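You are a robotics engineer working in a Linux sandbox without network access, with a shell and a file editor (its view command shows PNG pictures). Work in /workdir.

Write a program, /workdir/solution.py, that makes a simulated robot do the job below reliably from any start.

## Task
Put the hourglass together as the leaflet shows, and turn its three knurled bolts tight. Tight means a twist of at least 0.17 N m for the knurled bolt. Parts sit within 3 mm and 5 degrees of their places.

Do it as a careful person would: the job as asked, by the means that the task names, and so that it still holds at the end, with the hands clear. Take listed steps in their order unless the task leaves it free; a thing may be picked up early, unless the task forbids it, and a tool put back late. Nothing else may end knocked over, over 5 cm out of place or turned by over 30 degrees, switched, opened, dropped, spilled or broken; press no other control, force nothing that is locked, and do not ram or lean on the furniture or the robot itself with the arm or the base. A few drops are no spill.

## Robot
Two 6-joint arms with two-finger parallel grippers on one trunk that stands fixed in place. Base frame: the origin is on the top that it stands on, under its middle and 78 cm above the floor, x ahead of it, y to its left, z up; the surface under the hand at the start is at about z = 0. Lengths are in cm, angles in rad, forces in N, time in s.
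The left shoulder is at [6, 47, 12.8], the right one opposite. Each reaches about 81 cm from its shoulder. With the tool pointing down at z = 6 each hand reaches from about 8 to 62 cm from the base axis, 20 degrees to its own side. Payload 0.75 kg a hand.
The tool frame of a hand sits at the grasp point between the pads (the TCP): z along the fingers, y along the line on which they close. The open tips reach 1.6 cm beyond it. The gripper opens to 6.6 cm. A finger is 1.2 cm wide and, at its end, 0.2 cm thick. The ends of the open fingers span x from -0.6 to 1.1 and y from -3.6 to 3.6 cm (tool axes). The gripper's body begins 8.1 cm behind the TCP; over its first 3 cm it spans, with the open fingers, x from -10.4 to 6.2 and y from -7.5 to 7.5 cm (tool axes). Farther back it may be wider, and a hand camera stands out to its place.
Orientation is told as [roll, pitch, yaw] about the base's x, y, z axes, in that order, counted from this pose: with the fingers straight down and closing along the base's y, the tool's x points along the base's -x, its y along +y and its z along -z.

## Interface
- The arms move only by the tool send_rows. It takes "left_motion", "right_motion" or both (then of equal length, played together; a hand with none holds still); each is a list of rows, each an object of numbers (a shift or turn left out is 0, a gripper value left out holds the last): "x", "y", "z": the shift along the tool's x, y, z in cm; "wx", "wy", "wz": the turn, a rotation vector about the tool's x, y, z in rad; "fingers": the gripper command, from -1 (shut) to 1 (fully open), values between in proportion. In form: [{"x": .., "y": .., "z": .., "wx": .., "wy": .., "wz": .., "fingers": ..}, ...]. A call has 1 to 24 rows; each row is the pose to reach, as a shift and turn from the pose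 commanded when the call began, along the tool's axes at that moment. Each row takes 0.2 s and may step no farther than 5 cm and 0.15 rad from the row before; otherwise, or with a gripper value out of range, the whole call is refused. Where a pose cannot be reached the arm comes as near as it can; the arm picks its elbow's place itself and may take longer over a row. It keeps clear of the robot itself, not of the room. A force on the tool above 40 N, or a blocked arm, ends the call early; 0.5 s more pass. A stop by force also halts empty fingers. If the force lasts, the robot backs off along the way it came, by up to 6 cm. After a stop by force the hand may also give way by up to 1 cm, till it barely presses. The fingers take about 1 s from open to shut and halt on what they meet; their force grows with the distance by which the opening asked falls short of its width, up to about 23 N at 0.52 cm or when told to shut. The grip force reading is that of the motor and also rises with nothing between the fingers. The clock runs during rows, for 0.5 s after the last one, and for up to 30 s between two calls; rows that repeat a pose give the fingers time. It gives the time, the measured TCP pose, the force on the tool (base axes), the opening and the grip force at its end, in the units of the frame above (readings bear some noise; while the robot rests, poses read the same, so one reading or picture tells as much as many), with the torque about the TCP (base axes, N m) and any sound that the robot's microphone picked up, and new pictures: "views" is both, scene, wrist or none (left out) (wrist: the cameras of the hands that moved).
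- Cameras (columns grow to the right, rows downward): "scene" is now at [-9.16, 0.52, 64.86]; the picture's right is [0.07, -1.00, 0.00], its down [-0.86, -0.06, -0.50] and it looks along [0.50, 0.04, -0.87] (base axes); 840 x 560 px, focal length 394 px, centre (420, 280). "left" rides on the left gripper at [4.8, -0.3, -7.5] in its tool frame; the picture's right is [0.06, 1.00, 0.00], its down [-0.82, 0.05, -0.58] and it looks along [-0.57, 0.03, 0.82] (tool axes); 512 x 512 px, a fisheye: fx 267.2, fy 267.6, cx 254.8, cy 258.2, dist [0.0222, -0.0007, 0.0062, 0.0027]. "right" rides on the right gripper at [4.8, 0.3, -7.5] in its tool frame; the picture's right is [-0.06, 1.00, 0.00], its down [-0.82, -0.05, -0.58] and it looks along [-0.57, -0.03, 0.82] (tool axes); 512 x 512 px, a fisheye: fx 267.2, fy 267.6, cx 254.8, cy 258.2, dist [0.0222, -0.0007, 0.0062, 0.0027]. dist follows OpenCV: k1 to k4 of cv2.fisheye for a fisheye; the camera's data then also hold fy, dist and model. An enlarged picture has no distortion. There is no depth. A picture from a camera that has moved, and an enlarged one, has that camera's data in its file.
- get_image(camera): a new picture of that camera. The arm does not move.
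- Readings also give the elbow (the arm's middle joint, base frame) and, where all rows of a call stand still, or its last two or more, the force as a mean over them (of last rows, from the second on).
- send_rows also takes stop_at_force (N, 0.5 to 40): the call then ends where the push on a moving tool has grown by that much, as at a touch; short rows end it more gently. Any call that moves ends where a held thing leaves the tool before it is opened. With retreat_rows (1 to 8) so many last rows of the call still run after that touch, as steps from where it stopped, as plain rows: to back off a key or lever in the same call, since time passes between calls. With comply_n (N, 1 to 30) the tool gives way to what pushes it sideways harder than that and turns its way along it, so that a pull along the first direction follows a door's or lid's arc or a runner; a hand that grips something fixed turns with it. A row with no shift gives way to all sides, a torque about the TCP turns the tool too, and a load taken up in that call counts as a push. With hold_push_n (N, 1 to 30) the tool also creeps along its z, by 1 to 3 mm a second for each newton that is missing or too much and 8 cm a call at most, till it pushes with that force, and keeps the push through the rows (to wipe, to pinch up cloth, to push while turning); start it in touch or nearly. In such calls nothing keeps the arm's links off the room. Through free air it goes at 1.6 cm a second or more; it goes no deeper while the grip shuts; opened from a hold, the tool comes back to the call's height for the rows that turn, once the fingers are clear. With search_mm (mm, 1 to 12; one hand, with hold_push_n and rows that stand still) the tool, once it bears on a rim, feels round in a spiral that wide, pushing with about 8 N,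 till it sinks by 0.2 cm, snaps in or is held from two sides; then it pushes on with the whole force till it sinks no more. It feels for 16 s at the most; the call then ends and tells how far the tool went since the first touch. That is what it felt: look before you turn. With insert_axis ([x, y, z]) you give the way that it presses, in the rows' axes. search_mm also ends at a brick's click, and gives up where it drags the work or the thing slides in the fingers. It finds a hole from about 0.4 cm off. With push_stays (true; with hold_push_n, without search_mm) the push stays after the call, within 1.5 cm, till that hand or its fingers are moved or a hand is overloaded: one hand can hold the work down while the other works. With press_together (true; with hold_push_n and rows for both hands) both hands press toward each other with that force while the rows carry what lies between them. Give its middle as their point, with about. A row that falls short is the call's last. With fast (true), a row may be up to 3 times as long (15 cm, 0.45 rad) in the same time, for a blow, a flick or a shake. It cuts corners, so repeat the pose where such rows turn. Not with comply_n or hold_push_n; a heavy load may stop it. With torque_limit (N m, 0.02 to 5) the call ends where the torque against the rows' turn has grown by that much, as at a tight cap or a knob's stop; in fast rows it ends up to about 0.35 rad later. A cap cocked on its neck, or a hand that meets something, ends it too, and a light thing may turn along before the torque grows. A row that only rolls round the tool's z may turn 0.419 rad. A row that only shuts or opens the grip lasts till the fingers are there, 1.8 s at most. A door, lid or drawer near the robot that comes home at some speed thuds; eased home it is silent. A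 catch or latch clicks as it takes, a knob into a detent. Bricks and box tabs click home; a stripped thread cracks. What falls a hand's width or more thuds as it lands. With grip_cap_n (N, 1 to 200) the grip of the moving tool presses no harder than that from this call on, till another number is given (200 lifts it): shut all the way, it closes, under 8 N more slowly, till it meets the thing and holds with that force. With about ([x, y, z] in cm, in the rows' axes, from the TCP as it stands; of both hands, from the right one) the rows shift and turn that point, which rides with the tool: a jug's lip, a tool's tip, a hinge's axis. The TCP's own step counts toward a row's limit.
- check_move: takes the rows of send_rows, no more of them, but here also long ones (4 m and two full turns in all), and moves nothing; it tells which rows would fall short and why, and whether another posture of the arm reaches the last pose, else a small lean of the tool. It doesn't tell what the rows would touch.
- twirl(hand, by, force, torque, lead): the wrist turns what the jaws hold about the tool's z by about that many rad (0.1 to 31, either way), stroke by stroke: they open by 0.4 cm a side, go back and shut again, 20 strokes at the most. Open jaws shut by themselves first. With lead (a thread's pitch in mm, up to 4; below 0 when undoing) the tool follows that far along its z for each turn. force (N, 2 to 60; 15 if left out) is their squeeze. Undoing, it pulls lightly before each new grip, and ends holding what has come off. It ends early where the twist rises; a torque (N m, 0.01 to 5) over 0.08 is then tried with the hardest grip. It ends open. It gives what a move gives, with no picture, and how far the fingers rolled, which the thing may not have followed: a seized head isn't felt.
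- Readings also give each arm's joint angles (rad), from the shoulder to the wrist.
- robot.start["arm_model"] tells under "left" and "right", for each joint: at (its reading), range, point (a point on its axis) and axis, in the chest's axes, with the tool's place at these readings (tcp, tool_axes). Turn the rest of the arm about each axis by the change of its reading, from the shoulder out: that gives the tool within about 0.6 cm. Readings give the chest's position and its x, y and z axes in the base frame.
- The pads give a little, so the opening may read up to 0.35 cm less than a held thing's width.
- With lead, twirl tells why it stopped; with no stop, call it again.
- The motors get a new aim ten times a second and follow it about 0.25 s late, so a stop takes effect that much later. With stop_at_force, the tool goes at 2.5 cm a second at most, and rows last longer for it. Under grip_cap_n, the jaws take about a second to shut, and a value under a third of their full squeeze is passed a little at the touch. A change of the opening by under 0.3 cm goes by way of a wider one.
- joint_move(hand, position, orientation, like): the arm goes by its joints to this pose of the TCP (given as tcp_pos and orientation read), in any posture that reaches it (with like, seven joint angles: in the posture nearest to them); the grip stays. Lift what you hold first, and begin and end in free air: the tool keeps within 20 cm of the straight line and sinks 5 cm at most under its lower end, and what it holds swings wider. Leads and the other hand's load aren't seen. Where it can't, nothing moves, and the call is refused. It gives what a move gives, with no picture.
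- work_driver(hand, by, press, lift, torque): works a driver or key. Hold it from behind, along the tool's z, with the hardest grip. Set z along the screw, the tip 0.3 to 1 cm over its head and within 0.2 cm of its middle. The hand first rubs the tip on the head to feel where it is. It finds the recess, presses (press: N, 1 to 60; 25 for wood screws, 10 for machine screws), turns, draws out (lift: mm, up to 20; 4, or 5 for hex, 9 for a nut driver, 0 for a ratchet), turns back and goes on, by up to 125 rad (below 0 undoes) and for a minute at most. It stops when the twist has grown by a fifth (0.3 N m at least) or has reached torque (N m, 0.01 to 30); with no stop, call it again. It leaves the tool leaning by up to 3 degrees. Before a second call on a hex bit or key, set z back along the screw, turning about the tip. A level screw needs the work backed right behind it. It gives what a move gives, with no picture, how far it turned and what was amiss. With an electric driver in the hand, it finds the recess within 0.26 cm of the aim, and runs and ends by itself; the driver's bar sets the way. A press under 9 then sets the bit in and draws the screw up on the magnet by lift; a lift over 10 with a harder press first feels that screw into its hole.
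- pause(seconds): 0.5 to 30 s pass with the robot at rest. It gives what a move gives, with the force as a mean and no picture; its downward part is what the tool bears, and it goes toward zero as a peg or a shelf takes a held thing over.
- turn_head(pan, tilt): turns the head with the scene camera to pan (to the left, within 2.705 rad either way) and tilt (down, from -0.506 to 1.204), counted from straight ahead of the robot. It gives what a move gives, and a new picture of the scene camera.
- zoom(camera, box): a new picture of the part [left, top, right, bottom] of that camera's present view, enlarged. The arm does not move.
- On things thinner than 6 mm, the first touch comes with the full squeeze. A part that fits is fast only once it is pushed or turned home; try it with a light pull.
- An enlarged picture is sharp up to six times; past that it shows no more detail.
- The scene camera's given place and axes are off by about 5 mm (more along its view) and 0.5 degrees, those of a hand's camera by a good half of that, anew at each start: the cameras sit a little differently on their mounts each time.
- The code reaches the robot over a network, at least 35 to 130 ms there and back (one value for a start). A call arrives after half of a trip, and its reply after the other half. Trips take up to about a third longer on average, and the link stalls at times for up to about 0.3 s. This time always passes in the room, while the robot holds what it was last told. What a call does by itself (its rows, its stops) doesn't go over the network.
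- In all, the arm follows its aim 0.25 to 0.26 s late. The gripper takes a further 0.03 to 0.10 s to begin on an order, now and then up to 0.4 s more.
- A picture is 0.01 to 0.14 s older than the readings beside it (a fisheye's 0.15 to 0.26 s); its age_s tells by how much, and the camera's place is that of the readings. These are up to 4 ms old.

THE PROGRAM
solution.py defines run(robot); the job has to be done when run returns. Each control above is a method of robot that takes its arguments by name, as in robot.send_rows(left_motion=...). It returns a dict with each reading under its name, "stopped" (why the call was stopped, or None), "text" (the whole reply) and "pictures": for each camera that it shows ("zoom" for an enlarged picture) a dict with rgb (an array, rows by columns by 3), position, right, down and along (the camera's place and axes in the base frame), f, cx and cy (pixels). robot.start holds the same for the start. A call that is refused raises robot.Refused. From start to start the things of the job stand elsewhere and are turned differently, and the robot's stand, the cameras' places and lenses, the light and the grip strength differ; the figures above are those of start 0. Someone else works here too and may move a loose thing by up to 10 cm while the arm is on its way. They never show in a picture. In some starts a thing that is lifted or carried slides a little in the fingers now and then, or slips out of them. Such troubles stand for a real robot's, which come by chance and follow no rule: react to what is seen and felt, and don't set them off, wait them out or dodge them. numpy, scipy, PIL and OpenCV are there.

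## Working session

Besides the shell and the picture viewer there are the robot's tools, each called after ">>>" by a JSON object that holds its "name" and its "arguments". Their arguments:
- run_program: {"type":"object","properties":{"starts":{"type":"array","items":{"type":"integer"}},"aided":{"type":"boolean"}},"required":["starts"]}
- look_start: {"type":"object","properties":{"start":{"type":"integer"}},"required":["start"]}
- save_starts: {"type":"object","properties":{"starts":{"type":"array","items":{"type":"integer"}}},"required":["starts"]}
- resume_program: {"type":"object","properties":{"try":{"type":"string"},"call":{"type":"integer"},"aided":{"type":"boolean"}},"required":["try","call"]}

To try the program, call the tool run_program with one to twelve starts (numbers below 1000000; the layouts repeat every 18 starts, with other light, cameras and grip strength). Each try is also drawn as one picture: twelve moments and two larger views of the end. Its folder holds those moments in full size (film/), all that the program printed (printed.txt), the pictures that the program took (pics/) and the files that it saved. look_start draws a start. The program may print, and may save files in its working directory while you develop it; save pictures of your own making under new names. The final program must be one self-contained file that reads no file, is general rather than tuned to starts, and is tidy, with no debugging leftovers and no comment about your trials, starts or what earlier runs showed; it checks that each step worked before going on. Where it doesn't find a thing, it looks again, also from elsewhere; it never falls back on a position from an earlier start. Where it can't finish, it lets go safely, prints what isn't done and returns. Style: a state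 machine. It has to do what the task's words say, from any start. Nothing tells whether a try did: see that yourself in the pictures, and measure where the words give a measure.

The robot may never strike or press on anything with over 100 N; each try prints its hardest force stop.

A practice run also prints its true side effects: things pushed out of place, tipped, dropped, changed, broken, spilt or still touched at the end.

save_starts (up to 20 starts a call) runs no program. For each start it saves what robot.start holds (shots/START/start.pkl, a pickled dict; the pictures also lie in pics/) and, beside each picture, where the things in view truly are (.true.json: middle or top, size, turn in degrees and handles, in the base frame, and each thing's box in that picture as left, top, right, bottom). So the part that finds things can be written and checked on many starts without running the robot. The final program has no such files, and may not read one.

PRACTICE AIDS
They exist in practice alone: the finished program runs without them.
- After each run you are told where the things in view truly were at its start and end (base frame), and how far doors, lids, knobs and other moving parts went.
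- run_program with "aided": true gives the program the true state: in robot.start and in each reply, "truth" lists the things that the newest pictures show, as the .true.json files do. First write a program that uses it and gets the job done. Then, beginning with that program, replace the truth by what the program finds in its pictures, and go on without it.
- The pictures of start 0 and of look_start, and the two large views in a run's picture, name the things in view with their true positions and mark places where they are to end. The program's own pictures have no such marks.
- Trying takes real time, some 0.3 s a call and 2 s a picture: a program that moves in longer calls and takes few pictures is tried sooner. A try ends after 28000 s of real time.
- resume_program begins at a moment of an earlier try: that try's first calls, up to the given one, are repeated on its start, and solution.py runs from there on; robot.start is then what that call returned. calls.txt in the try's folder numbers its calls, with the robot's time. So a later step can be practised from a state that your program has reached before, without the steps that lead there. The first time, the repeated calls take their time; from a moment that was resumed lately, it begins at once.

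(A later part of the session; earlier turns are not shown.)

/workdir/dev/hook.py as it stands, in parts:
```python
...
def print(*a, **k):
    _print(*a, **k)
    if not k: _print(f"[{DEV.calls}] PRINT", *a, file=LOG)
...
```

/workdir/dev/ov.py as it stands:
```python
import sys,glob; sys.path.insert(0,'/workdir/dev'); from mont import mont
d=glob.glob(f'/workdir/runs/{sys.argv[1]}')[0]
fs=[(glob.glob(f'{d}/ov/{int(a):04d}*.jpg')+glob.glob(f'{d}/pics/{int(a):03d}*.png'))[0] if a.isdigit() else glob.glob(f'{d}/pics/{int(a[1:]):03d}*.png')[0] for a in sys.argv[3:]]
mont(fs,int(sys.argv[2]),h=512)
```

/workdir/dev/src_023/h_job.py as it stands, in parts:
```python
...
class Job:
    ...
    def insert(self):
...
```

```bash
cd /workdir; for s in 1 3 4 6 8 9 10 12 13; do echo "start $s"; awk '/STATE/{st=$4} /JOLT/{print st, $0}' runs/023_start$s/log.txt | sed -e 's/  */ /g' | cut -c1-150 | grep -v "^survey\|^tour\|^inspect" | head -14; done
```

```text
start 1
carry [44 90s] see r cork ring 1: True n 80 sup 1.00 sur 1.1 dbt 9.2 off [-0.02 0.06 0.03] [ 0.052 0.006 -0. ] JOLT from 0.64
enter [56 103s] see l cork ring 1: True n 57 sup 0.82 sur 0.5 dbt 7.0 off [0.02 0.04 0.03] [-0.024 0.002 -0. ] JOLT from 0.66
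enter [57 103s] see r cork ring 1: True n 47 sup 0.89 sur 0.7 dbt 8.9 off [-0. -0.03 -0.02] [ 0.034 0.003 -0. ] JOLT from 0.56
insert [62 110s] see l cork ring 1: True n 56 sup 0.82 sur 0.7 dbt 8.1 off [0.01 0.01 0. ] [-0.036 -0.004 -0. ] JOLT from 0.59
insert [63 110s] see r cork ring 1: True n 48 sup 0.88 sur 0.8 dbt 8.9 off [-0.01 -0. -0.02] [ 0.039 0.009 -0. ] JOLT from 0.53
carry [123 233s] see r sand glass 1: True n 216 sup 0.80 sur 1.8 dbt 14.1 off [-0.23 0.19 0.05] [-0.018 -0.022 -0. ] JOLT from 0.62
centre [131 242s] see l sand glass 1: True n 186 sup 0.76 sur 1.5 dbt 15.5 off [ 0.12 -0.07 0.04] [0.014 0.035 0. ] JOLT from 0.56
centre [132 242s] see r sand glass 1: True n 236 sup 0.78 sur 1.5 dbt 14.3 off [-0.21 0.22 0.09] [ 0. -0.016 -0.001] JOLT from 0.61
centre [143 254s] see r sand glass 1: True n 234 sup 0.80 sur 1.1 dbt 14.3 off [-0.15 0.19 0.09] [-0.004 -0.005 -0. ] JOLT from 0.63
peck [158 273s] see l sand glass 1: True n 186 sup 0.76 sur 1.1 dbt 16.0 off [ 0.06 -0.09 0.01] [0.019 0.019 0. ] JOLT from 0.56
peck [159 273s] see r sand glass 1: True n 233 sup 0.78 sur 1.5 dbt 14.2 off [-0.18 0.2 0.08] [-0.008 -0.016 -0.001] JOLT from 0.61
centre [167 281s] see l sand glass 1: True n 187 sup 0.75 sur 0.7 dbt 15.6 off [ 0.04 -0.06 0.02] [0.011 0.013 0. ] JOLT from 0.59
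centre [168 281s] see r sand glass 1: True n 235 sup 0.79 sur 1.4 dbt 14.5 off [-0.18 0.18 0.05] [-0.009 -0.016 -0.001] JOLT from 0.62
enter [180 294s] see l sand glass 1: True n 193 sup 0.75 sur 0.7 dbt 15.3 off [ 0.03 -0.07 0.02] [ 0.014 0.011 -0. ] JOLT from 0.60
start 3
carry [90 151s] see l sand glass 1: True n 207 sup 0.84 sur 2.5 dbt 12.9 off [-0.32 0.25 -0.01] [-0.017 -0.035 -0. ] JOLT from 0.58
align [92 154s] see r sand glass 1: True n 184 sup 0.78 sur 2.3 dbt 15.6 off [ 0.3 -0.24 -0.03] [ 0.017 0.033 -0. ] JOLT from 0.50
align [93 154s] see l sand glass 1: True n 220 sup 0.78 sur 2.3 dbt 12.4 off [-0.33 0.22 0.03] [-0.012 -0.03 -0.001] JOLT from 0.59
centre [97 159s] see r sand glass 1: True n 185 sup 0.63 sur 1.9 dbt 15.3 off [ 0.3 -0.21 0.02] [ 0.002 0.025 -0.001] JOLT from 0.48
centre [98 159s] see l sand glass 1: True n 226 sup 0.81 sur 1.8 dbt 12.9 off [-0.28 0.2 -0.05] [-0.003 -0.025 -0.001] JOLT from 0.58
enter [102 164s] see r sand glass 1: True n 193 sup 0.64 sur 1.8 dbt 14.8 off [ 0.28 -0.16 0.03] [ 0.005 0.025 -0.001] JOLT from 0.47
align [176 270s] see r pillar 1: True n 81 sup 0.96 sur 0.9 dbt 14.6 off [-0.11 0.14 -0.14] [ 0.026 -0.001 -0. ] JOLT from 0.05
carry [270 402s] see r pillar 3: True n 68 sup 1.00 sur 0.9 dbt 13.0 off [-0.01 0.07 -0.2 ] [-0.006 0.001 0. ] JOLT from 0.61
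insert [464 698s] see r top plate 1: True n 56 sup 0.75 sur 1.4 dbt 6.1 off [-0.02 -0.16 -0.02] [-0. 0.001 -0.016] JOLT from 0.24
spin [497 754s] see r pillar 1: True n 95 sup 0.90 sur 2.0 dbt 1.3 off [0.21 0.04 0.01] [-0.013 0.019 -0.018] JOLT from 0.64
spin [500 758s] see r knurled bolt 2: True n 50 sup 0.70 sur 1.9 dbt 6.1 off [-0.2 0.08 -0.21] [-0.01 -0.024 -0. ] JOLT from 0.42
tighten [575 865s] see r pillar 3: True n 91 sup 0.77 sur 1.3 dbt 1.2 off [ 0.05 -0.11 0.01] [ 0.011 0.01 -0.006] JOLT from 0.49
tighten [578 868s] see r pillar 1: True n 67 sup 0.63 sur 1.4 dbt 1.0 off [-0.08 -0.11 -0.01] [ 0.013 -0.011 -0.002] JOLT from 0.31
tighten [581 872s] see r pillar 1: True n 66 sup 0.61 sur 1.4 dbt 0.9 off [-0.08 -0.1 -0.01] [ 0.013 -0.012 -0.001] JOLT from 0.28
start 4
align [120 187s] see r sand glass 1: True n 220 sup 0.77 sur 1.9 dbt 14.5 off [-0.02 -0.34 0.11] [ 0.021 -0.007 -0. ] JOLT from 0.61
centre [124 192s] see l sand glass 1: True n 186 sup 0.76 sur 1.7 dbt 16.0 off [ 0.01 0.33 -0.09] [-0.019 0.006 0. ] JOLT from 0.46
insert [139 207s] see r sand glass 1: True n 210 sup 0.87 sur 1.8 dbt 13.4 off [-0.08 -0.37 0.24] [ 0.003 0.009 -0.001] JOLT from 0.71
insert [182 271s] see l sand glass 1: True n 213 sup 0.76 sur 1.5 dbt 2.9 off [0.11 0.01 0.02] [ 0. 0.021 -0. ] JOLT from 0.59
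align [250 370s] see r pillar 3: True n 77 sup 0.75 sur 1.3 dbt 13.9 off [ 0.12 0.17 -0.27] [ 0.014 -0.008 0. ] JOLT from 0.59
centre [259 380s] see l pillar 3: True n 101 sup 0.92 sur 0.9 dbt 18.5 off [-0.06 0.06 0.2 ] [-0.001 -0. -0. ] JOLT from 0.68
centre [260 380s] see r pillar 3: True n 86 sup 0.70 sur 1.3 dbt 13.7 off [ 0.2 0.17 -0.25] [ 0.017 -0.011 0. ] JOLT from 0.47
centre [264 383s] see r pillar 3: True n 78 sup 0.77 sur 3.1 dbt 13.6 off [0.39 0.53 0.42] [ 0.101 -0.066 -0. ] JOLT from 0.44
enter [276 400s] see l pillar 3: True n 96 sup 0.59 sur 2.7 dbt 19.0 off [-0.31 -0.47 0.33] [-0.121 -0.001 0.01 ] JOLT from 0.34
enter [277 400s] see r pillar 3: True n 76 sup 0.70 sur 2.1 dbt 14.1 off [0.22 0.34 0.29] [0.078 0.02 0.004] JOLT from 0.20
centre [286 410s] see l pillar 3: True n 85 sup 0.91 sur 3.0 dbt 19.7 off [-0.13 -0.23 0.13] [-0.134 0.045 0.003] JOLT from 0.01
enter [299 425s] see r pillar 3: True n 78 sup 0.71 sur 1.9 dbt 13.2 off [ 0.4 0.22 -0.14] [ 0.009 -0.073 -0.004] JOLT from 0.12
peck [306 432s] see r pillar 3: True n 76 sup 0.80 sur 1.8 dbt 13.0 off [ 0.32 0.12 -0.32] [-0.028 -0.06 -0.003] JOLT from 0.15
centre [317 446s] see r pillar 3: True n 83 sup 0.86 sur 1.2 dbt 13.5 off [ 0.16 0.2 -0.03] [-0.035 -0.019 0. ] JOLT from 0.42
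start 6
enter [129 213s] see r sand glass 1: True n 177 sup 0.73 sur 1.2 dbt 11.1 off [-0.16 0.15 -0.24] [-0.002 0.009 0. ] JOLT from 0.20
insert [131 216s] see l sand glass 1: True n 199 sup 0.80 sur 1.0 dbt 13.4 off [ 0.15 -0.15 0.15] [ 0.004 -0.009 0. ] JOLT from 0.63
insert [235 356s] see l pillar 2: True n 103 sup 0.76 sur 2.2 dbt 15.7 off [ 0.02 -0.07 0.27] [-0.079 -0.043 -0. ] JOLT from 0.53
insert [236 356s] see r pillar 2: True n 84 sup 0.76 sur 2.6 dbt 13.7 off [-0.26 0.12 -0.16] [ 0.101 0.066 -0.001] JOLT from 0.02
insert [275 414s] see r pillar 3: True n 72 sup 1.00 sur 0.8 dbt 12.6 off [ 0.11 0.15 -0.05] [0.028 0.004 0. ] JOLT from 0.45
carry [297 458s] see r pillar 1: True n 75 sup 1.00 sur 1.2 dbt 12.7 off [-0.14 0.18 -0.24] [ 0.021 0.016 -0. ] JOLT from 0.26
carry [376 560s] see r top plate 1: True n 65 sup 0.91 sur 1.0 dbt 15.1 off [-0.02 -0.03 -0.08] [-0.026 0.026 -0.002] JOLT from 0.44
centre [385 571s] see r pillar 1: True n 130 sup 0.77 sur 0.9 dbt 4.4 off [ 0.05 -0.05 0.01] [0.009 0.009 0. ] JOLT from 0.39
align [551 856s] see r pillar 1: True n 136 sup 0.65 sur 0.8 dbt 2.7 off [ 0.01 -0.06 0. ] [ 0.008 0.003 -0.001] JOLT from 0.47
insert [568 882s] see r top plate 1: True n 50 sup 0.78 sur 1.8 dbt 5.8 off [-0.08 -0.24 -0.02] [ 0. 0.001 -0.011] JOLT from 0.17
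release [572 888s] see r pillar 1: True n 89 sup 0.70 sur 1.2 dbt 5.9 off [-0.03 0.12 -0.01] [-0.019 -0.004 -0.001] JOLT from 0.44
release [573 888s] see l knurled bolt 3: True n 51 sup 0.96 sur 0.3 dbt 12.7 off [ 0.08 0.04 -0.06] [-0.002 0.008 -0. ] JOLT from 0.80
spin [585 910s] see r pillar 2: True n 103 sup 0.63 sur 1.5 dbt 1.2 off [0.04 0.14 0.01] [-0.02 0.002 -0.005] JOLT from 0.43
spin [588 914s] see r pillar 2: True n 110 sup 0.67 sur 1.5 dbt 1.2 off [0.04 0.14 0.01] [-0.022 0.004 -0.003] JOLT from 0.42
start 8
carry [89 158s] see l sand glass 1: True n 178 sup 0.78 sur 0.9 dbt 11.3 off [-0.15 0.15 -0.09] [ 0.002 -0.002 -0. ] JOLT from 0.48
carry [306 477s] see l pillar 3: True n 139 sup 0.76 sur 1.7 dbt 5.0 off [ 0.16 -0.06 -0.04] [ 0.009 0.019 -0. ] JOLT from 0.58
align [352 543s] see l base 1: True n 64 sup 0.77 sur 1.3 dbt 5.0 off [ 0.22 -0.17 0.06] [-0.001 -0. -0.001] JOLT from 0.55
reach_head [486 758s] see r knurled bolt 3: True n 50 sup 0.80 sur 1.1 dbt 4.7 off [-0.02 -0.06 -0.21] [ 0.007 -0.003 0. ] JOLT from 0.50
tighten [580 898s] see r knurled bolt 3: True n 50 sup 0.74 sur 1.6 dbt 5.9 off [-0.02 -0.04 -0.35] [ 0.005 -0.002 0. ] JOLT from 0.24
judge [593 911s] see r pillar 2: True n 56 sup 0.69 sur 1.3 dbt 1.0 off [-0.08 -0.11 -0. ] [ 0.013 -0.009 -0.006] JOLT from 0.42
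tighten [595 913s] see r knurled bolt 3: True n 50 sup 0.76 sur 1.3 dbt 7.4 off [-0.04 0.15 -0.1 ] [-0.02 -0.004 -0.001] JOLT from 0.53
judge [608 926s] see r knurled bolt 3: True n 50 sup 0.76 sur 0.9 dbt 6.0 off [-0.02 -0.11 0.05] [ 0.014 -0.002 0. ] JOLT from 0.47
judge [608 926s] see r pillar 2: True n 59 sup 0.63 sur 1.2 dbt 1.1 off [-0.06 -0.07 -0.01] [ 0.006 -0.002 -0.011] JOLT from 0.38
reach_head [614 942s] see l pillar 3: True n 105 sup 0.76 sur 1.2 dbt 1.0 off [-0.03 0.11 0. ] [-0.013 -0.007 -0.004] JOLT from 0.59
spin [618 949s] see l knurled bolt 2: True n 50 sup 0.78 sur 1.6 dbt 6.6 off [-0.05 -0.2 -0.13] [ 0.025 -0.007 -0. ] JOLT from 0.34
tighten [707 1081s] see l pillar 3: True n 103 sup 0.66 sur 2.0 dbt 1.3 off [0.01 0.13 0.01] [-0.008 -0.008 -0.018] JOLT from 0.50
judge [714 1088s] see l pillar 3: True n 106 sup 0.90 sur 1.3 dbt 1.4 off [-0.12 -0.05 0. ] [ 0.008 -0.018 -0.001] JOLT from 0.50
reach_head [719 1103s] see r pillar 1: True n 105 sup 0.84 sur 0.7 dbt 1.0 off [ 0.05 -0.04 0. ] [0.007 0.008 0. ] JOLT from 0.69
start 9
carry [98 169s] see l sand glass 1: True n 176 sup 0.76 sur 1.3 dbt 11.1 off [-0.25 0.11 -0.06] [-0.001 -0.009 -0. ] JOLT from 0.50
insert [261 386s] see l pillar 3: True n 103 sup 0.83 sur 0.7 dbt 15.9 off [-0.08 0.09 0.14] [ 0.012 0.007 -0. ] JOLT from 0.62
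centre [334 502s] see l top plate 1: True n 145 sup 0.81 sur 0.4 dbt 12.5 off [0.08 0.03 0.01] [ 0.004 -0.003 0.005] JOLT from 0.65
enter [351 518s] see l top plate 1: True n 149 sup 0.76 sur 0.5 dbt 12.9 off [ 0.08 -0.03 -0.01] [ 0.005 -0.005 0.008] JOLT from 0.61
release [359 529s] see l top plate 1: True n 203 sup 0.71 sur 0.9 dbt 11.6 off [ 0.11 -0.18 0.05] [-0.01 -0.002 -0.006] JOLT from 0.38
release [455 678s] see l knurled bolt 2: True n 51 sup 0.78 sur 0.3 dbt 26.0 off [-0.06 0.13 0.01] [-0.011 -0.006 -0. ] JOLT from 0.56
judge [600 898s] see r knurled bolt 3: True n 50 sup 0.68 sur 1.2 dbt 6.5 off [-0. -0.06 -0.26] [ 0.008 -0. 0. ] JOLT from 0.34
spin [654 979s] see r base 1: True n 51 sup 0.90 sur 0.7 dbt 3.8 off [-0.01 0.21 0.01] [ 0. -0. -0.] JOLT from 0.51
spin [730 1080s] see r knurled bolt 1: True n 50 sup 0.68 sur 0.6 dbt 6.2 off [ 0.07 0. -0.04] [-0. 0.009 -0. ] JOLT from 0.24
start 10
insert [246 373s] see l pillar 3: True n 106 sup 0.89 sur 0.6 dbt 17.0 off [-0.04 0.09 0.11] [ 0.012 0.004 -0. ] JOLT from 0.68
release [343 511s] see l pillar 2: True n 97 sup 0.67 sur 1.3 dbt 2.4 off [-0.02 -0.11 -0. ] [ 0.013 -0.002 -0.001] JOLT from 0.41
enter [387 573s] see l top plate 1: True n 74 sup 0.88 sur 0.7 dbt 9.6 off [-0. -0.07 -0.03] [ 0.001 -0. 0.006] JOLT from 0.68
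find_base [459 703s] see s base 1: True n 131 sup 0.95 sur 1.3 dbt 8.1 off [-0.25 0.27 0. ] [ 0. -0.001 0.015] JOLT from 0.46
carry [478 747s] see l knurled bolt 3: True n 168 sup 0.89 sur 1.8 dbt 8.2 off [-0.37 -0.42 -0.22] [-0.046 0.062 -0.001] JOLT from 0.18
align [485 759s] see r knurled bolt 3: True n 181 sup 0.93 sur 4.5 dbt 8.2 off [-1. -1.01 -0.79] [-0.11 0.086 -0.001] JOLT from 0.67
align [486 759s] see l knurled bolt 3: True n 179 sup 0.95 sur 4.4 dbt 7.8 off [-0.16 -1.25 0.26] [-0.191 0.076 -0.01 ] JOLT from 0.12
align [491 771s] see r knurled bolt 3: True n 184 sup 0.92 sur 2.9 dbt 12.4 off [-0.13 1. -0.18] [ 0.13 -0.013 -0.005] JOLT from 0.09
align [492 771s] see l knurled bolt 3: True n 176 sup 0.98 sur 2.8 dbt 8.5 off [-0.29 -0.85 0.1 ] [-0.106 0.075 -0.013] JOLT from 0.14
centre [621 986s] see l knurled bolt 1: True n 50 sup 0.90 sur 0.7 dbt 36.1 off [0.09 0.04 0.15] [ 0.002 -0.004 0. ] JOLT from 0.45
insert [637 1014s] see r top plate 1: True n 57 sup 0.77 sur 2.2 dbt 6.2 off [-0.01 -0.22 -0.04] [-0. 0.002 -0.014] JOLT from 0.14
insert [638 1014s] see l pillar 2: True n 84 sup 0.76 sur 1.0 dbt 2.0 off [ 0.05 -0.07 0.01] [0.01 0.007 0. ] JOLT from 0.54
insert [638 1014s] see l top plate 1: True n 115 sup 0.69 sur 0.8 dbt 4.4 off [-0.03 -0.11 -0. ] [0. 0. 0.006] JOLT from 0.45
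reach_head [645 1030s] see r knurled bolt 2: True n 50 sup 0.68 sur 0.7 dbt 4.8 off [ 0.01 -0.09 -0.03] [0.011 0.002 0. ] JOLT from 0.44
start 12
enter [103 165s] see l sand glass 1: True n 184 sup 0.80 sur 1.1 dbt 11.2 off [-0.24 0.11 -0.02] [ 0.005 -0.003 -0. ] JOLT from 0.63
insert [105 168s] see r sand glass 1: True n 192 sup 0.80 sur 1.1 dbt 14.6 off [ 0.25 -0.06 -0.08] [0.002 0.002 0. ] JOLT from 0.54
insert [234 359s] see l pillar 3: True n 103 sup 0.70 sur 0.8 dbt 17.5 off [-0.1 0.09 0.17] [ 0.007 0.009 -0. ] JOLT from 0.50
enter [324 487s] see l top plate 1: True n 148 sup 0.81 sur 0.8 dbt 13.1 off [ 0.16 -0.1 0. ] [ 0.005 -0.005 0.012] JOLT from 0.65
release [333 500s] see r pillar 2: True n 148 sup 0.77 sur 1.0 dbt 6.3 off [ 0.09 -0.02 0.01] [ 0.002 0.014 -0.001] JOLT from 0.51
carry [352 535s] see l base 1: True n 56 sup 0.67 sur 1.6 dbt 5.0 off [-0.18 0.15 -0.09] [0.001 0.001 0.064] JOLT from 0.57
insert [384 584s] see l top plate 1: True n 180 sup 0.76 sur 1.3 dbt 3.8 off [ 0.01 -0.13 -0.03] [-0. 0.001 0.009] JOLT from 0.55
release [442 676s] see l pillar 3: True n 75 sup 0.88 sur 1.9 dbt 5.5 off [ 0.18 -0.09 -0.02] [0.011 0.023 0.001] JOLT from 0.49
release [442 676s] see l knurled bolt 3: True n 49 sup 0.76 sur 0.7 dbt 24.5 off [-0.18 0.27 0.04] [-0.029 -0.021 0. ] JOLT from 0.38
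insert [486 746s] see r top plate 1: True n 41 sup 0.93 sur 0.9 dbt 6.8 off [ 0.02 -0.01 -0.02] [-0.001 0. 0.017] JOLT from 0.63
spin [501 772s] see r knurled bolt 1: True n 50 sup 0.72 sur 1.1 dbt 6.7 off [ 0.09 0.06 -0.18] [-0.006 0.011 0.001] JOLT from 0.50
tighten [596 916s] see r knurled bolt 1: True n 50 sup 0.78 sur 1.5 dbt 6.2 off [-0.03 -0.16 -0.13] [ 0.021 -0.004 0.001] JOLT from 0.26
spin [616 949s] see l knurled bolt 3: True n 50 sup 0.74 sur 0.7 dbt 6.0 off [-0.06 -0.02 -0.09] [ 0.003 -0.008 -0. ] JOLT from 0.28
tighten [707 1087s] see l knurled bolt 3: True n 46 sup 0.78 sur 0.9 dbt 6.2 off [ 0.07 0.04 -0.15] [-0.005 0.009 -0. ] JOLT from 0.60
start 13
enter [122 194s] see r sand glass 1: True n 175 sup 0.85 sur 0.7 dbt 11.5 off [-0.18 -0.14 0.04] [-0.006 0.021 0. ] JOLT from 0.65
insert [125 197s] see r sand glass 1: True n 158 sup 0.82 sur 0.9 dbt 11.2 off [-0.2 -0.07 0.04] [ 0.013 0.007 -0. ] JOLT from 0.41
carry [240 370s] see l pillar 3: True n 101 sup 0.87 sur 0.8 dbt 17.4 off [-0.11 0.09 0.14] [-0.004 -0.004 -0. ] JOLT from 0.68
insert [261 390s] see l pillar 3: True n 103 sup 0.84 sur 0.8 dbt 16.2 off [-0.09 0.1 0.16] [ 0.014 0.008 -0. ] JOLT from 0.64
carry [285 434s] see r pillar 2: True n 63 sup 0.89 sur 0.9 dbt 12.1 off [-0.04 0.06 0.22] [-0. 0.004 0. ] JOLT from 0.54
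align [330 496s] see l top plate 1: True n 152 sup 0.78 sur 1.2 dbt 11.0 off [ 0.18 -0.23 -0.12] [ 0.001 -0.003 0.009] JOLT from 0.59
insert [352 521s] see l top plate 1: True n 153 sup 0.75 sur 1.0 dbt 12.0 off [ 0.17 -0.16 -0.11] [ 0. -0.006 0.007] JOLT from 0.60
release [451 673s] see l knurled bolt 3: True n 50 sup 0.80 sur 0.3 dbt 25.6 off [-0.05 0.11 -0.01] [-0.008 -0.007 0. ] JOLT from 0.55
insert [492 739s] see r top plate 1: True n 65 sup 0.78 sur 1.1 dbt 6.1 off [-0.06 -0.12 -0.02] [ 0. 0.001 -0.001] JOLT from 0.58
reach_head [501 756s] see r knurled bolt 2: True n 50 sup 0.76 sur 0.7 dbt 4.7 off [-0.04 -0.04 -0.12] [ 0.005 -0.005 0. ] JOLT from 0.48
spin [557 846s] see r knurled bolt 2: True n 50 sup 0.74 sur 1.1 dbt 6.4 off [-0.01 -0.01 -0.24] [ 0.001 -0.002 0. ] JOLT from 0.46
tighten [595 892s] see r base 1: True n 79 sup 0.67 sur 1.3 dbt 3.7 off [ 0.22 -0.32 -0. ] [-0. -0. -0.002] JOLT from 0.00
reach_head [609 910s] see r knurled bolt 3: True n 50 sup 0.90 sur 1.0 dbt 4.9 off [ 0.01 -0.08 -0.15] [ 0.01 0.001 -0. ] JOLT from 0.60
tighten [703 1046s] see r knurled bolt 3: True n 50 sup 0.74 sur 1.5 dbt 6.0 off [-0.14 -0.08 -0.09] [ 0.011 -0.018 -0.001] JOLT from 0.18
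```

```bash
cd /workdir; sed -n '/^\[8[7-9] /,/^\[110 /p' runs/023_start3/log.txt | grep -v "see . \(base\)" | cut -c1-175; python3 dev/ov.py 023_start3 3 90 92 93 97 98 102
```

```text
[88 151s]   move l n=21 tip [21.79  4.48 13.91] err [0.32 0.03 0.1 ] dq [-8. -1.  1. -9. -5.  4.] F [-0.7  1.1  0.4] gap 6.62 0.0
[89 151s]   see r sand glass 1: True n 179 sup 0.80 sur 0.5 dbt 1.6 off [-0.  0. -0.] [-0.    -0.002  0.   ] 
[90 151s]   see l sand glass 1: True n 207 sup 0.84 sur 2.5 dbt 12.9 off [-0.32  0.25 -0.01] [-0.017 -0.035 -0.   ] JOLT from 0.58
[90 151s]   MISS [ 0.11  -0.163  2.832] lean [-0.029  0.034]  True
[90 151s] STATE align step 1 cpu 13 right sand glass 1
[91 154s]   move r n=4 tip [29.94 -6.74 14.89] err [-0.03 -0.04 -0.05] dq [-2. -1.  4.  4. -2. -4.] F [ 0.6  2.6 -2.2] gap 2.27 25.4
[92 154s]   see r sand glass 1: True n 184 sup 0.78 sur 2.3 dbt 15.6 off [ 0.3  -0.24 -0.03] [ 0.017  0.033 -0.   ] JOLT from 0.50
[93 154s]   see l sand glass 1: True n 220 sup 0.78 sur 2.3 dbt 12.4 off [-0.33  0.22  0.03] [-0.012 -0.03  -0.001] JOLT from 0.59
[93 154s]   MISS [-0.078 -0.004  2.156] lean [ 0.006 -0.006]  True
[93 154s] STATE centre step 1 cpu 14 right sand glass 1
[94 156s]   inch r want [ 0.08  0.01 -0.4 ] got [ 0.2  -0.01 -0.12] daim [ 0. 30.  0. -4. -4.  0.] dq [-1.  2.  1. -4. -5.  1.] F 0.7 off 0.113 h 0.94
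[95 157s]   inch r want [-0.11  0.02 -0.4 ] got [-0.07  0.03 -0.41] daim [ 0.  9.  0.  5. -1.  0.] dq [-0.  9.  1.  3. -3.  1.] F -0.2 off 0.040 h 0.52
[96 159s]   inch r want [-0.04 -0.01 -0.32] got [-0.04  0.01 -0.21] daim [ 0.  7.  0.  1. -1.  0.] dq [-0.  4.  1.  2. -3.  0.] F 0.5 off 0.024 h 0.31
[97 159s]   see r sand glass 1: True n 185 sup 0.63 sur 1.9 dbt 15.3 off [ 0.3  -0.21  0.02] [ 0.002  0.025 -0.001] JOLT from 0.48
[98 159s]   see l sand glass 1: True n 226 sup 0.81 sur 1.8 dbt 12.9 off [-0.28  0.2  -0.05] [-0.003 -0.025 -0.001] JOLT from 0.58
[98 159s]   MISS [0.033 0.006 1.391] lean [0.012 0.002]  True
[98 159s] STATE enter step 1 cpu 14 right sand glass 1
[99 161s]   inch r want [-0.03 -0.   -0.25] got [ 0.06 -0.   -0.23] daim [ 0.  5.  0.  1. -1.  0.] dq [-2.  5.  1.  1. -4. -2.] F 1.1 off 0.088 h 0.06
[100 162s]   inch r want [-0.09 -0.   -0.25] got [-0.11 -0.05 -0.12] daim [0. 5. 0. 2. 0. 0.] dq [ 1.  2.  1.  1.  1. -1.] F 1.8 off 0.057 h -0.06
[101 164s]   inch r want [ 0.02  0.05 -0.25] got [-0.09  0.   -0.43] daim [ 0.  6.  0.  0. -3.  0.] dq [ 1. 10. -0.  1. -1.  1.] F 0.2 off 0.120 h -0.49
[102 164s]   see r sand glass 1: True n 193 sup 0.64 sur 1.8 dbt 14.8 off [ 0.28 -0.16  0.03] [ 0.005  0.025 -0.001] JOLT from 0.47
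[103 164s]   see l sand glass 1: True n 210 sup 0.64 sur 2.5 dbt 1.4 off [ 0.03  0.05 -0.08] [ 0.002  0.001 -0.022] (wide 0.77)
[103 164s]   MISS [ 0.006 -0.193  0.575] lean [ 0.042 -0.004]  True
[103 164s] STATE insert step 1 cpu 15 right sand glass 1
[104 167s]   move r n=5 tip [29.64 -6.15 12.77] err [-0.01  0.19 -0.02] dq [ 4.  6. -8. -3.  3.  2.] F [1.9 2.4 3. ] gap 2.27 25.9
[105 167s]   see r sand glass 1: True n 191 sup 0.68 sur 1.1 dbt 1.3 off [ 0.01 -0.02 -0.02] [-0.003 -0.002  0.005] (wide 0.72)
[106 167s]   see l sand glass 1: True n 201 sup 0.72 sur 1.3 dbt 1.1 off [-0.02 -0.03 -0.  ] [-0.  0. -0.] 
[106 167s]   MISS [-0.02   0.118 -0.027] lean [0.001 0.007]  True
[106 167s] STATE release step 1 cpu 16 right sand glass 1
[107 169s]   NEWPOS sand glass [29.7 -6.2  8. ] yaw -9.0 tilt 0
[107 169s]   fingers r 3.58 -> 3.6 f 0.0 shift [-0.03 -0.06  0.  ]
[108 172s]   move r n=5 tip [28.81 -6.68 15.44] err [-0.21  0.31 -0.49] dq [ 7. 16. -7. -0.  3.  2.] F [-1.2 -0.5 -2.1] gap 3.6 0.1
[109 172s]   see r sand glass 1: True n 198 sup 0.72 sur 1.6 dbt 5.0 off [-0.09 -0.    0.03] [-0.005  0.001  0.   ] 
```

View /tmp/a.png

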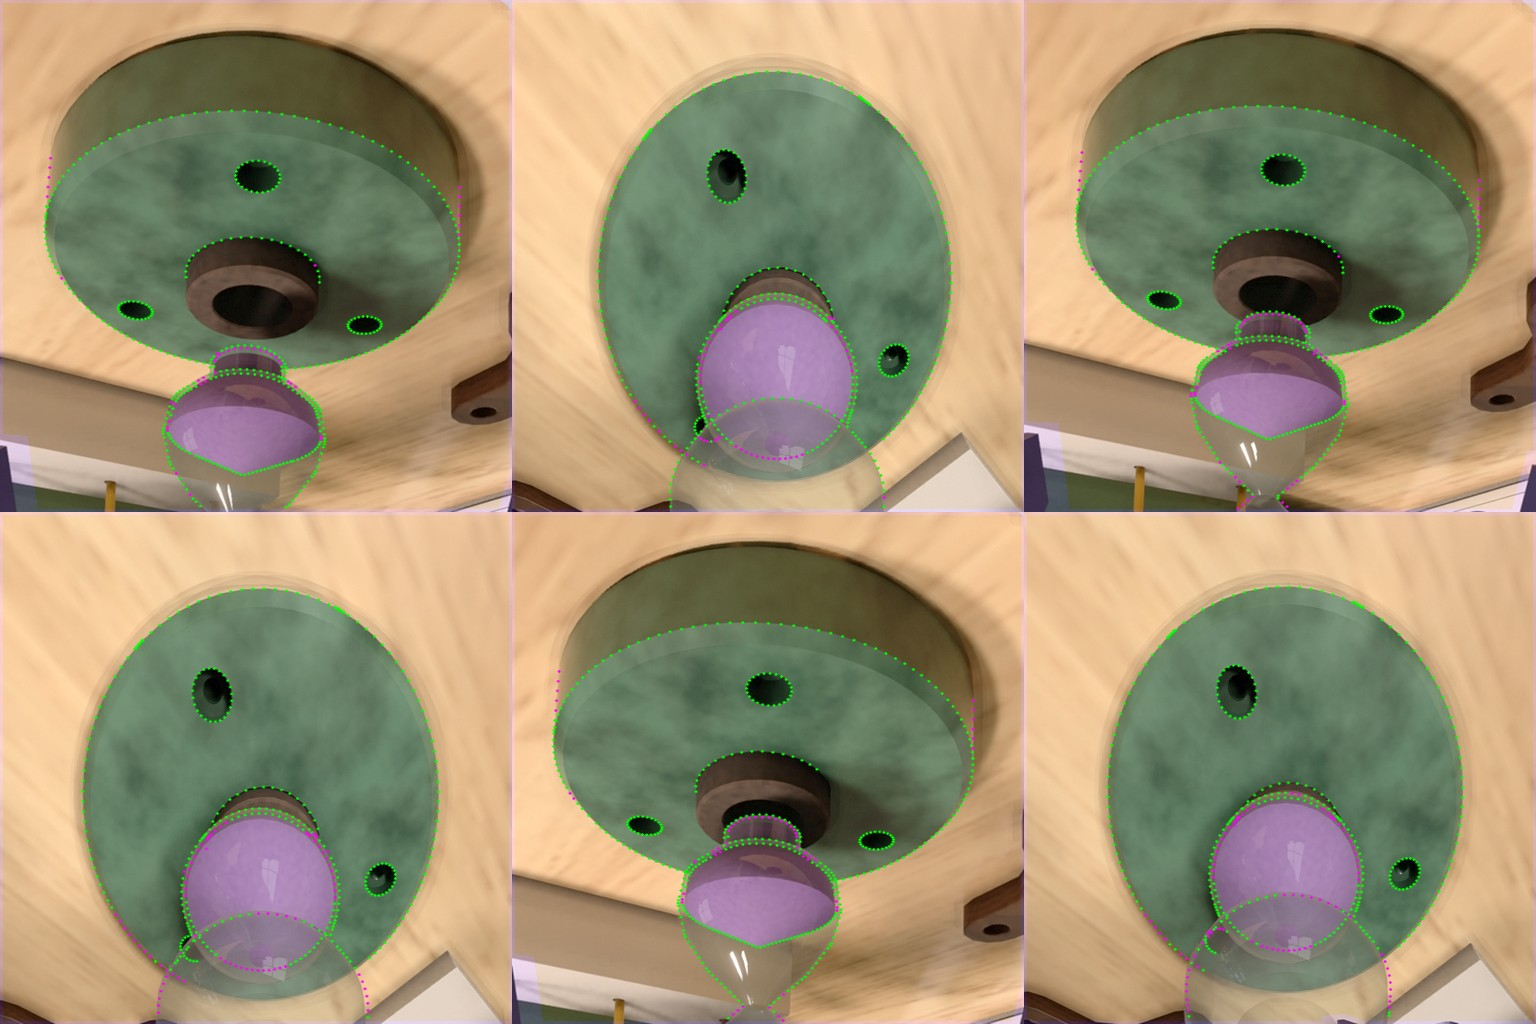

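```bash
cd /workdir; ls runs/023_start3/pics | sed -n '20,50p' | tr '\n' ' '; python3 - <<'E'
import cv2,glob,numpy as np
d='runs/023_start3/'
def g(p): return cv2.imread(glob.glob(d+p)[0])
a=g('pics/093_*.png'); ao=g('ov/0093*'); b=g('pics/092_*.png'); bo=g('ov/0092*')
print(a.shape,b.shape)
def c(im,x,y,s=210): return cv2.resize(im[y:y+s,x:x+s],None,fx=3.4,fy=3.4,interpolation=cv2.INTER_CUBIC)
gam=lambda im:(255*(im/255.)**(1/1.4)).astype(np.uint8)
cv2.imwrite('/tmp/a.png',np.vstack([np.hstack([c(gam(a),145,300),c(ao,145,300)]),np.hstack([c(gam(b),160,260),c(bo,160,260)])]))
E
```

```text
017_left.png 020_left.json 020_left.png 024_right.json 024_right.png 026_right.json 026_right.png 030_right.json 030_right.png 033_right.json 033_right.png 037_right.json 037_right.png 040_right.json 040_right.png 042_scene.json 042_scene.png 045_right.json 045_right.png 047_right.json 047_right.png 049_right.json 049_right.png 054_right.json 054_right.png 055_scene.json 055_scene.png 060_zoom.json 060_zoom.png 061_zoom.json 061_zoom.png Traceback (most recent call last):
  File "<stdin>", line 4, in <module>
  File "<stdin>", line 3, in g
IndexError: list index out of range
```

View /tmp/a.png

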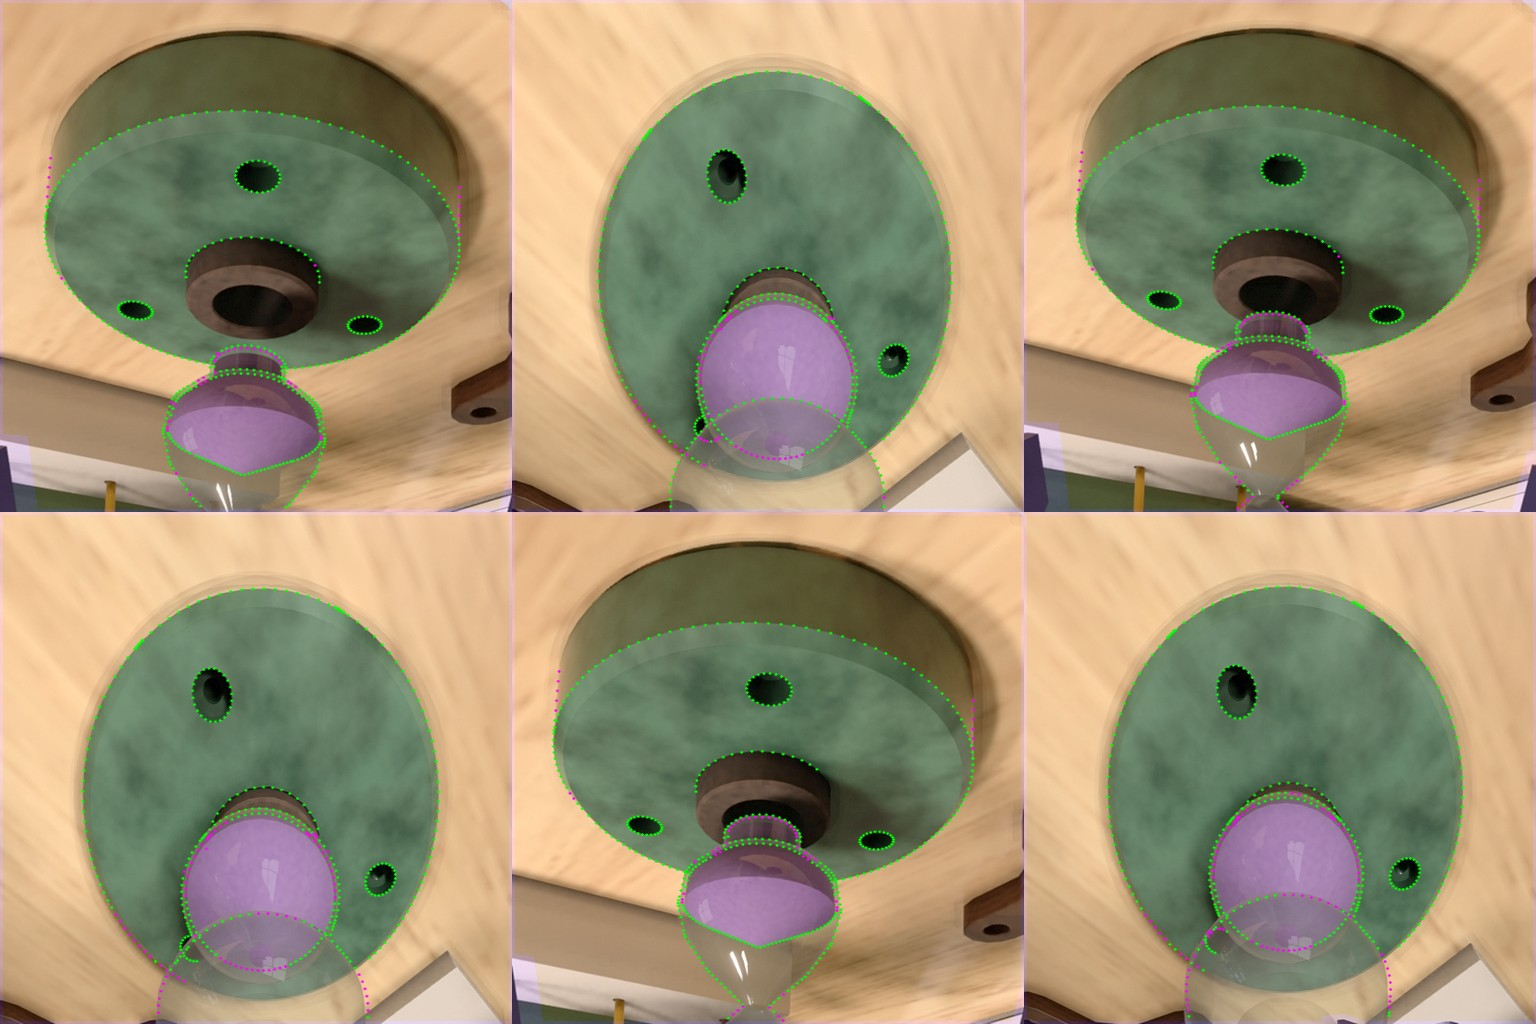

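```bash
cd /workdir; cat > dev/raw.py <<'E'
import cv2,glob,numpy as np
gam=lambda im:(255*(im/255.)**(1/1.4)).astype(np.uint8)
def raw(d,n):
    ov=cv2.imread(glob.glob(f'{d}/ov/{n:04d}*')[0]); best=None
    for f in glob.glob(d+'/pics/*.png'):
        k=int(f.split('/')[-1].split('_')[0])
        if n*0.9<=k<=n*2.2:
            im=cv2.imread(f)
            if im.shape==ov.shape:
                e=np.abs(gam(im).astype(int)-ov).mean()
                if best is None or e<best[0]: best=(e,f,gam(im))
    return best[2],ov,best[1]
E
python3 - <<'E'
import sys; sys.path.insert(0,'dev'); from raw import *
d='runs/023_start3'
a,ao,f=raw(d,93); b,bo,g=raw(d,92); print(f,g)
def c(im,x,y,s=210): return cv2.resize(im[y:y+s,x:x+s],None,fx=3.4,fy=3.4,interpolation=cv2.INTER_CUBIC)
cv2.imwrite('/tmp/a.png',np.vstack([np.hstack([c(a,145,300),c(ao,145,300)]),np.hstack([c(b,160,260),c(bo,160,260)])]))
E
```

```text
runs/023_start3/pics/111_zoom.png runs/023_start3/pics/110_zoom.png
```

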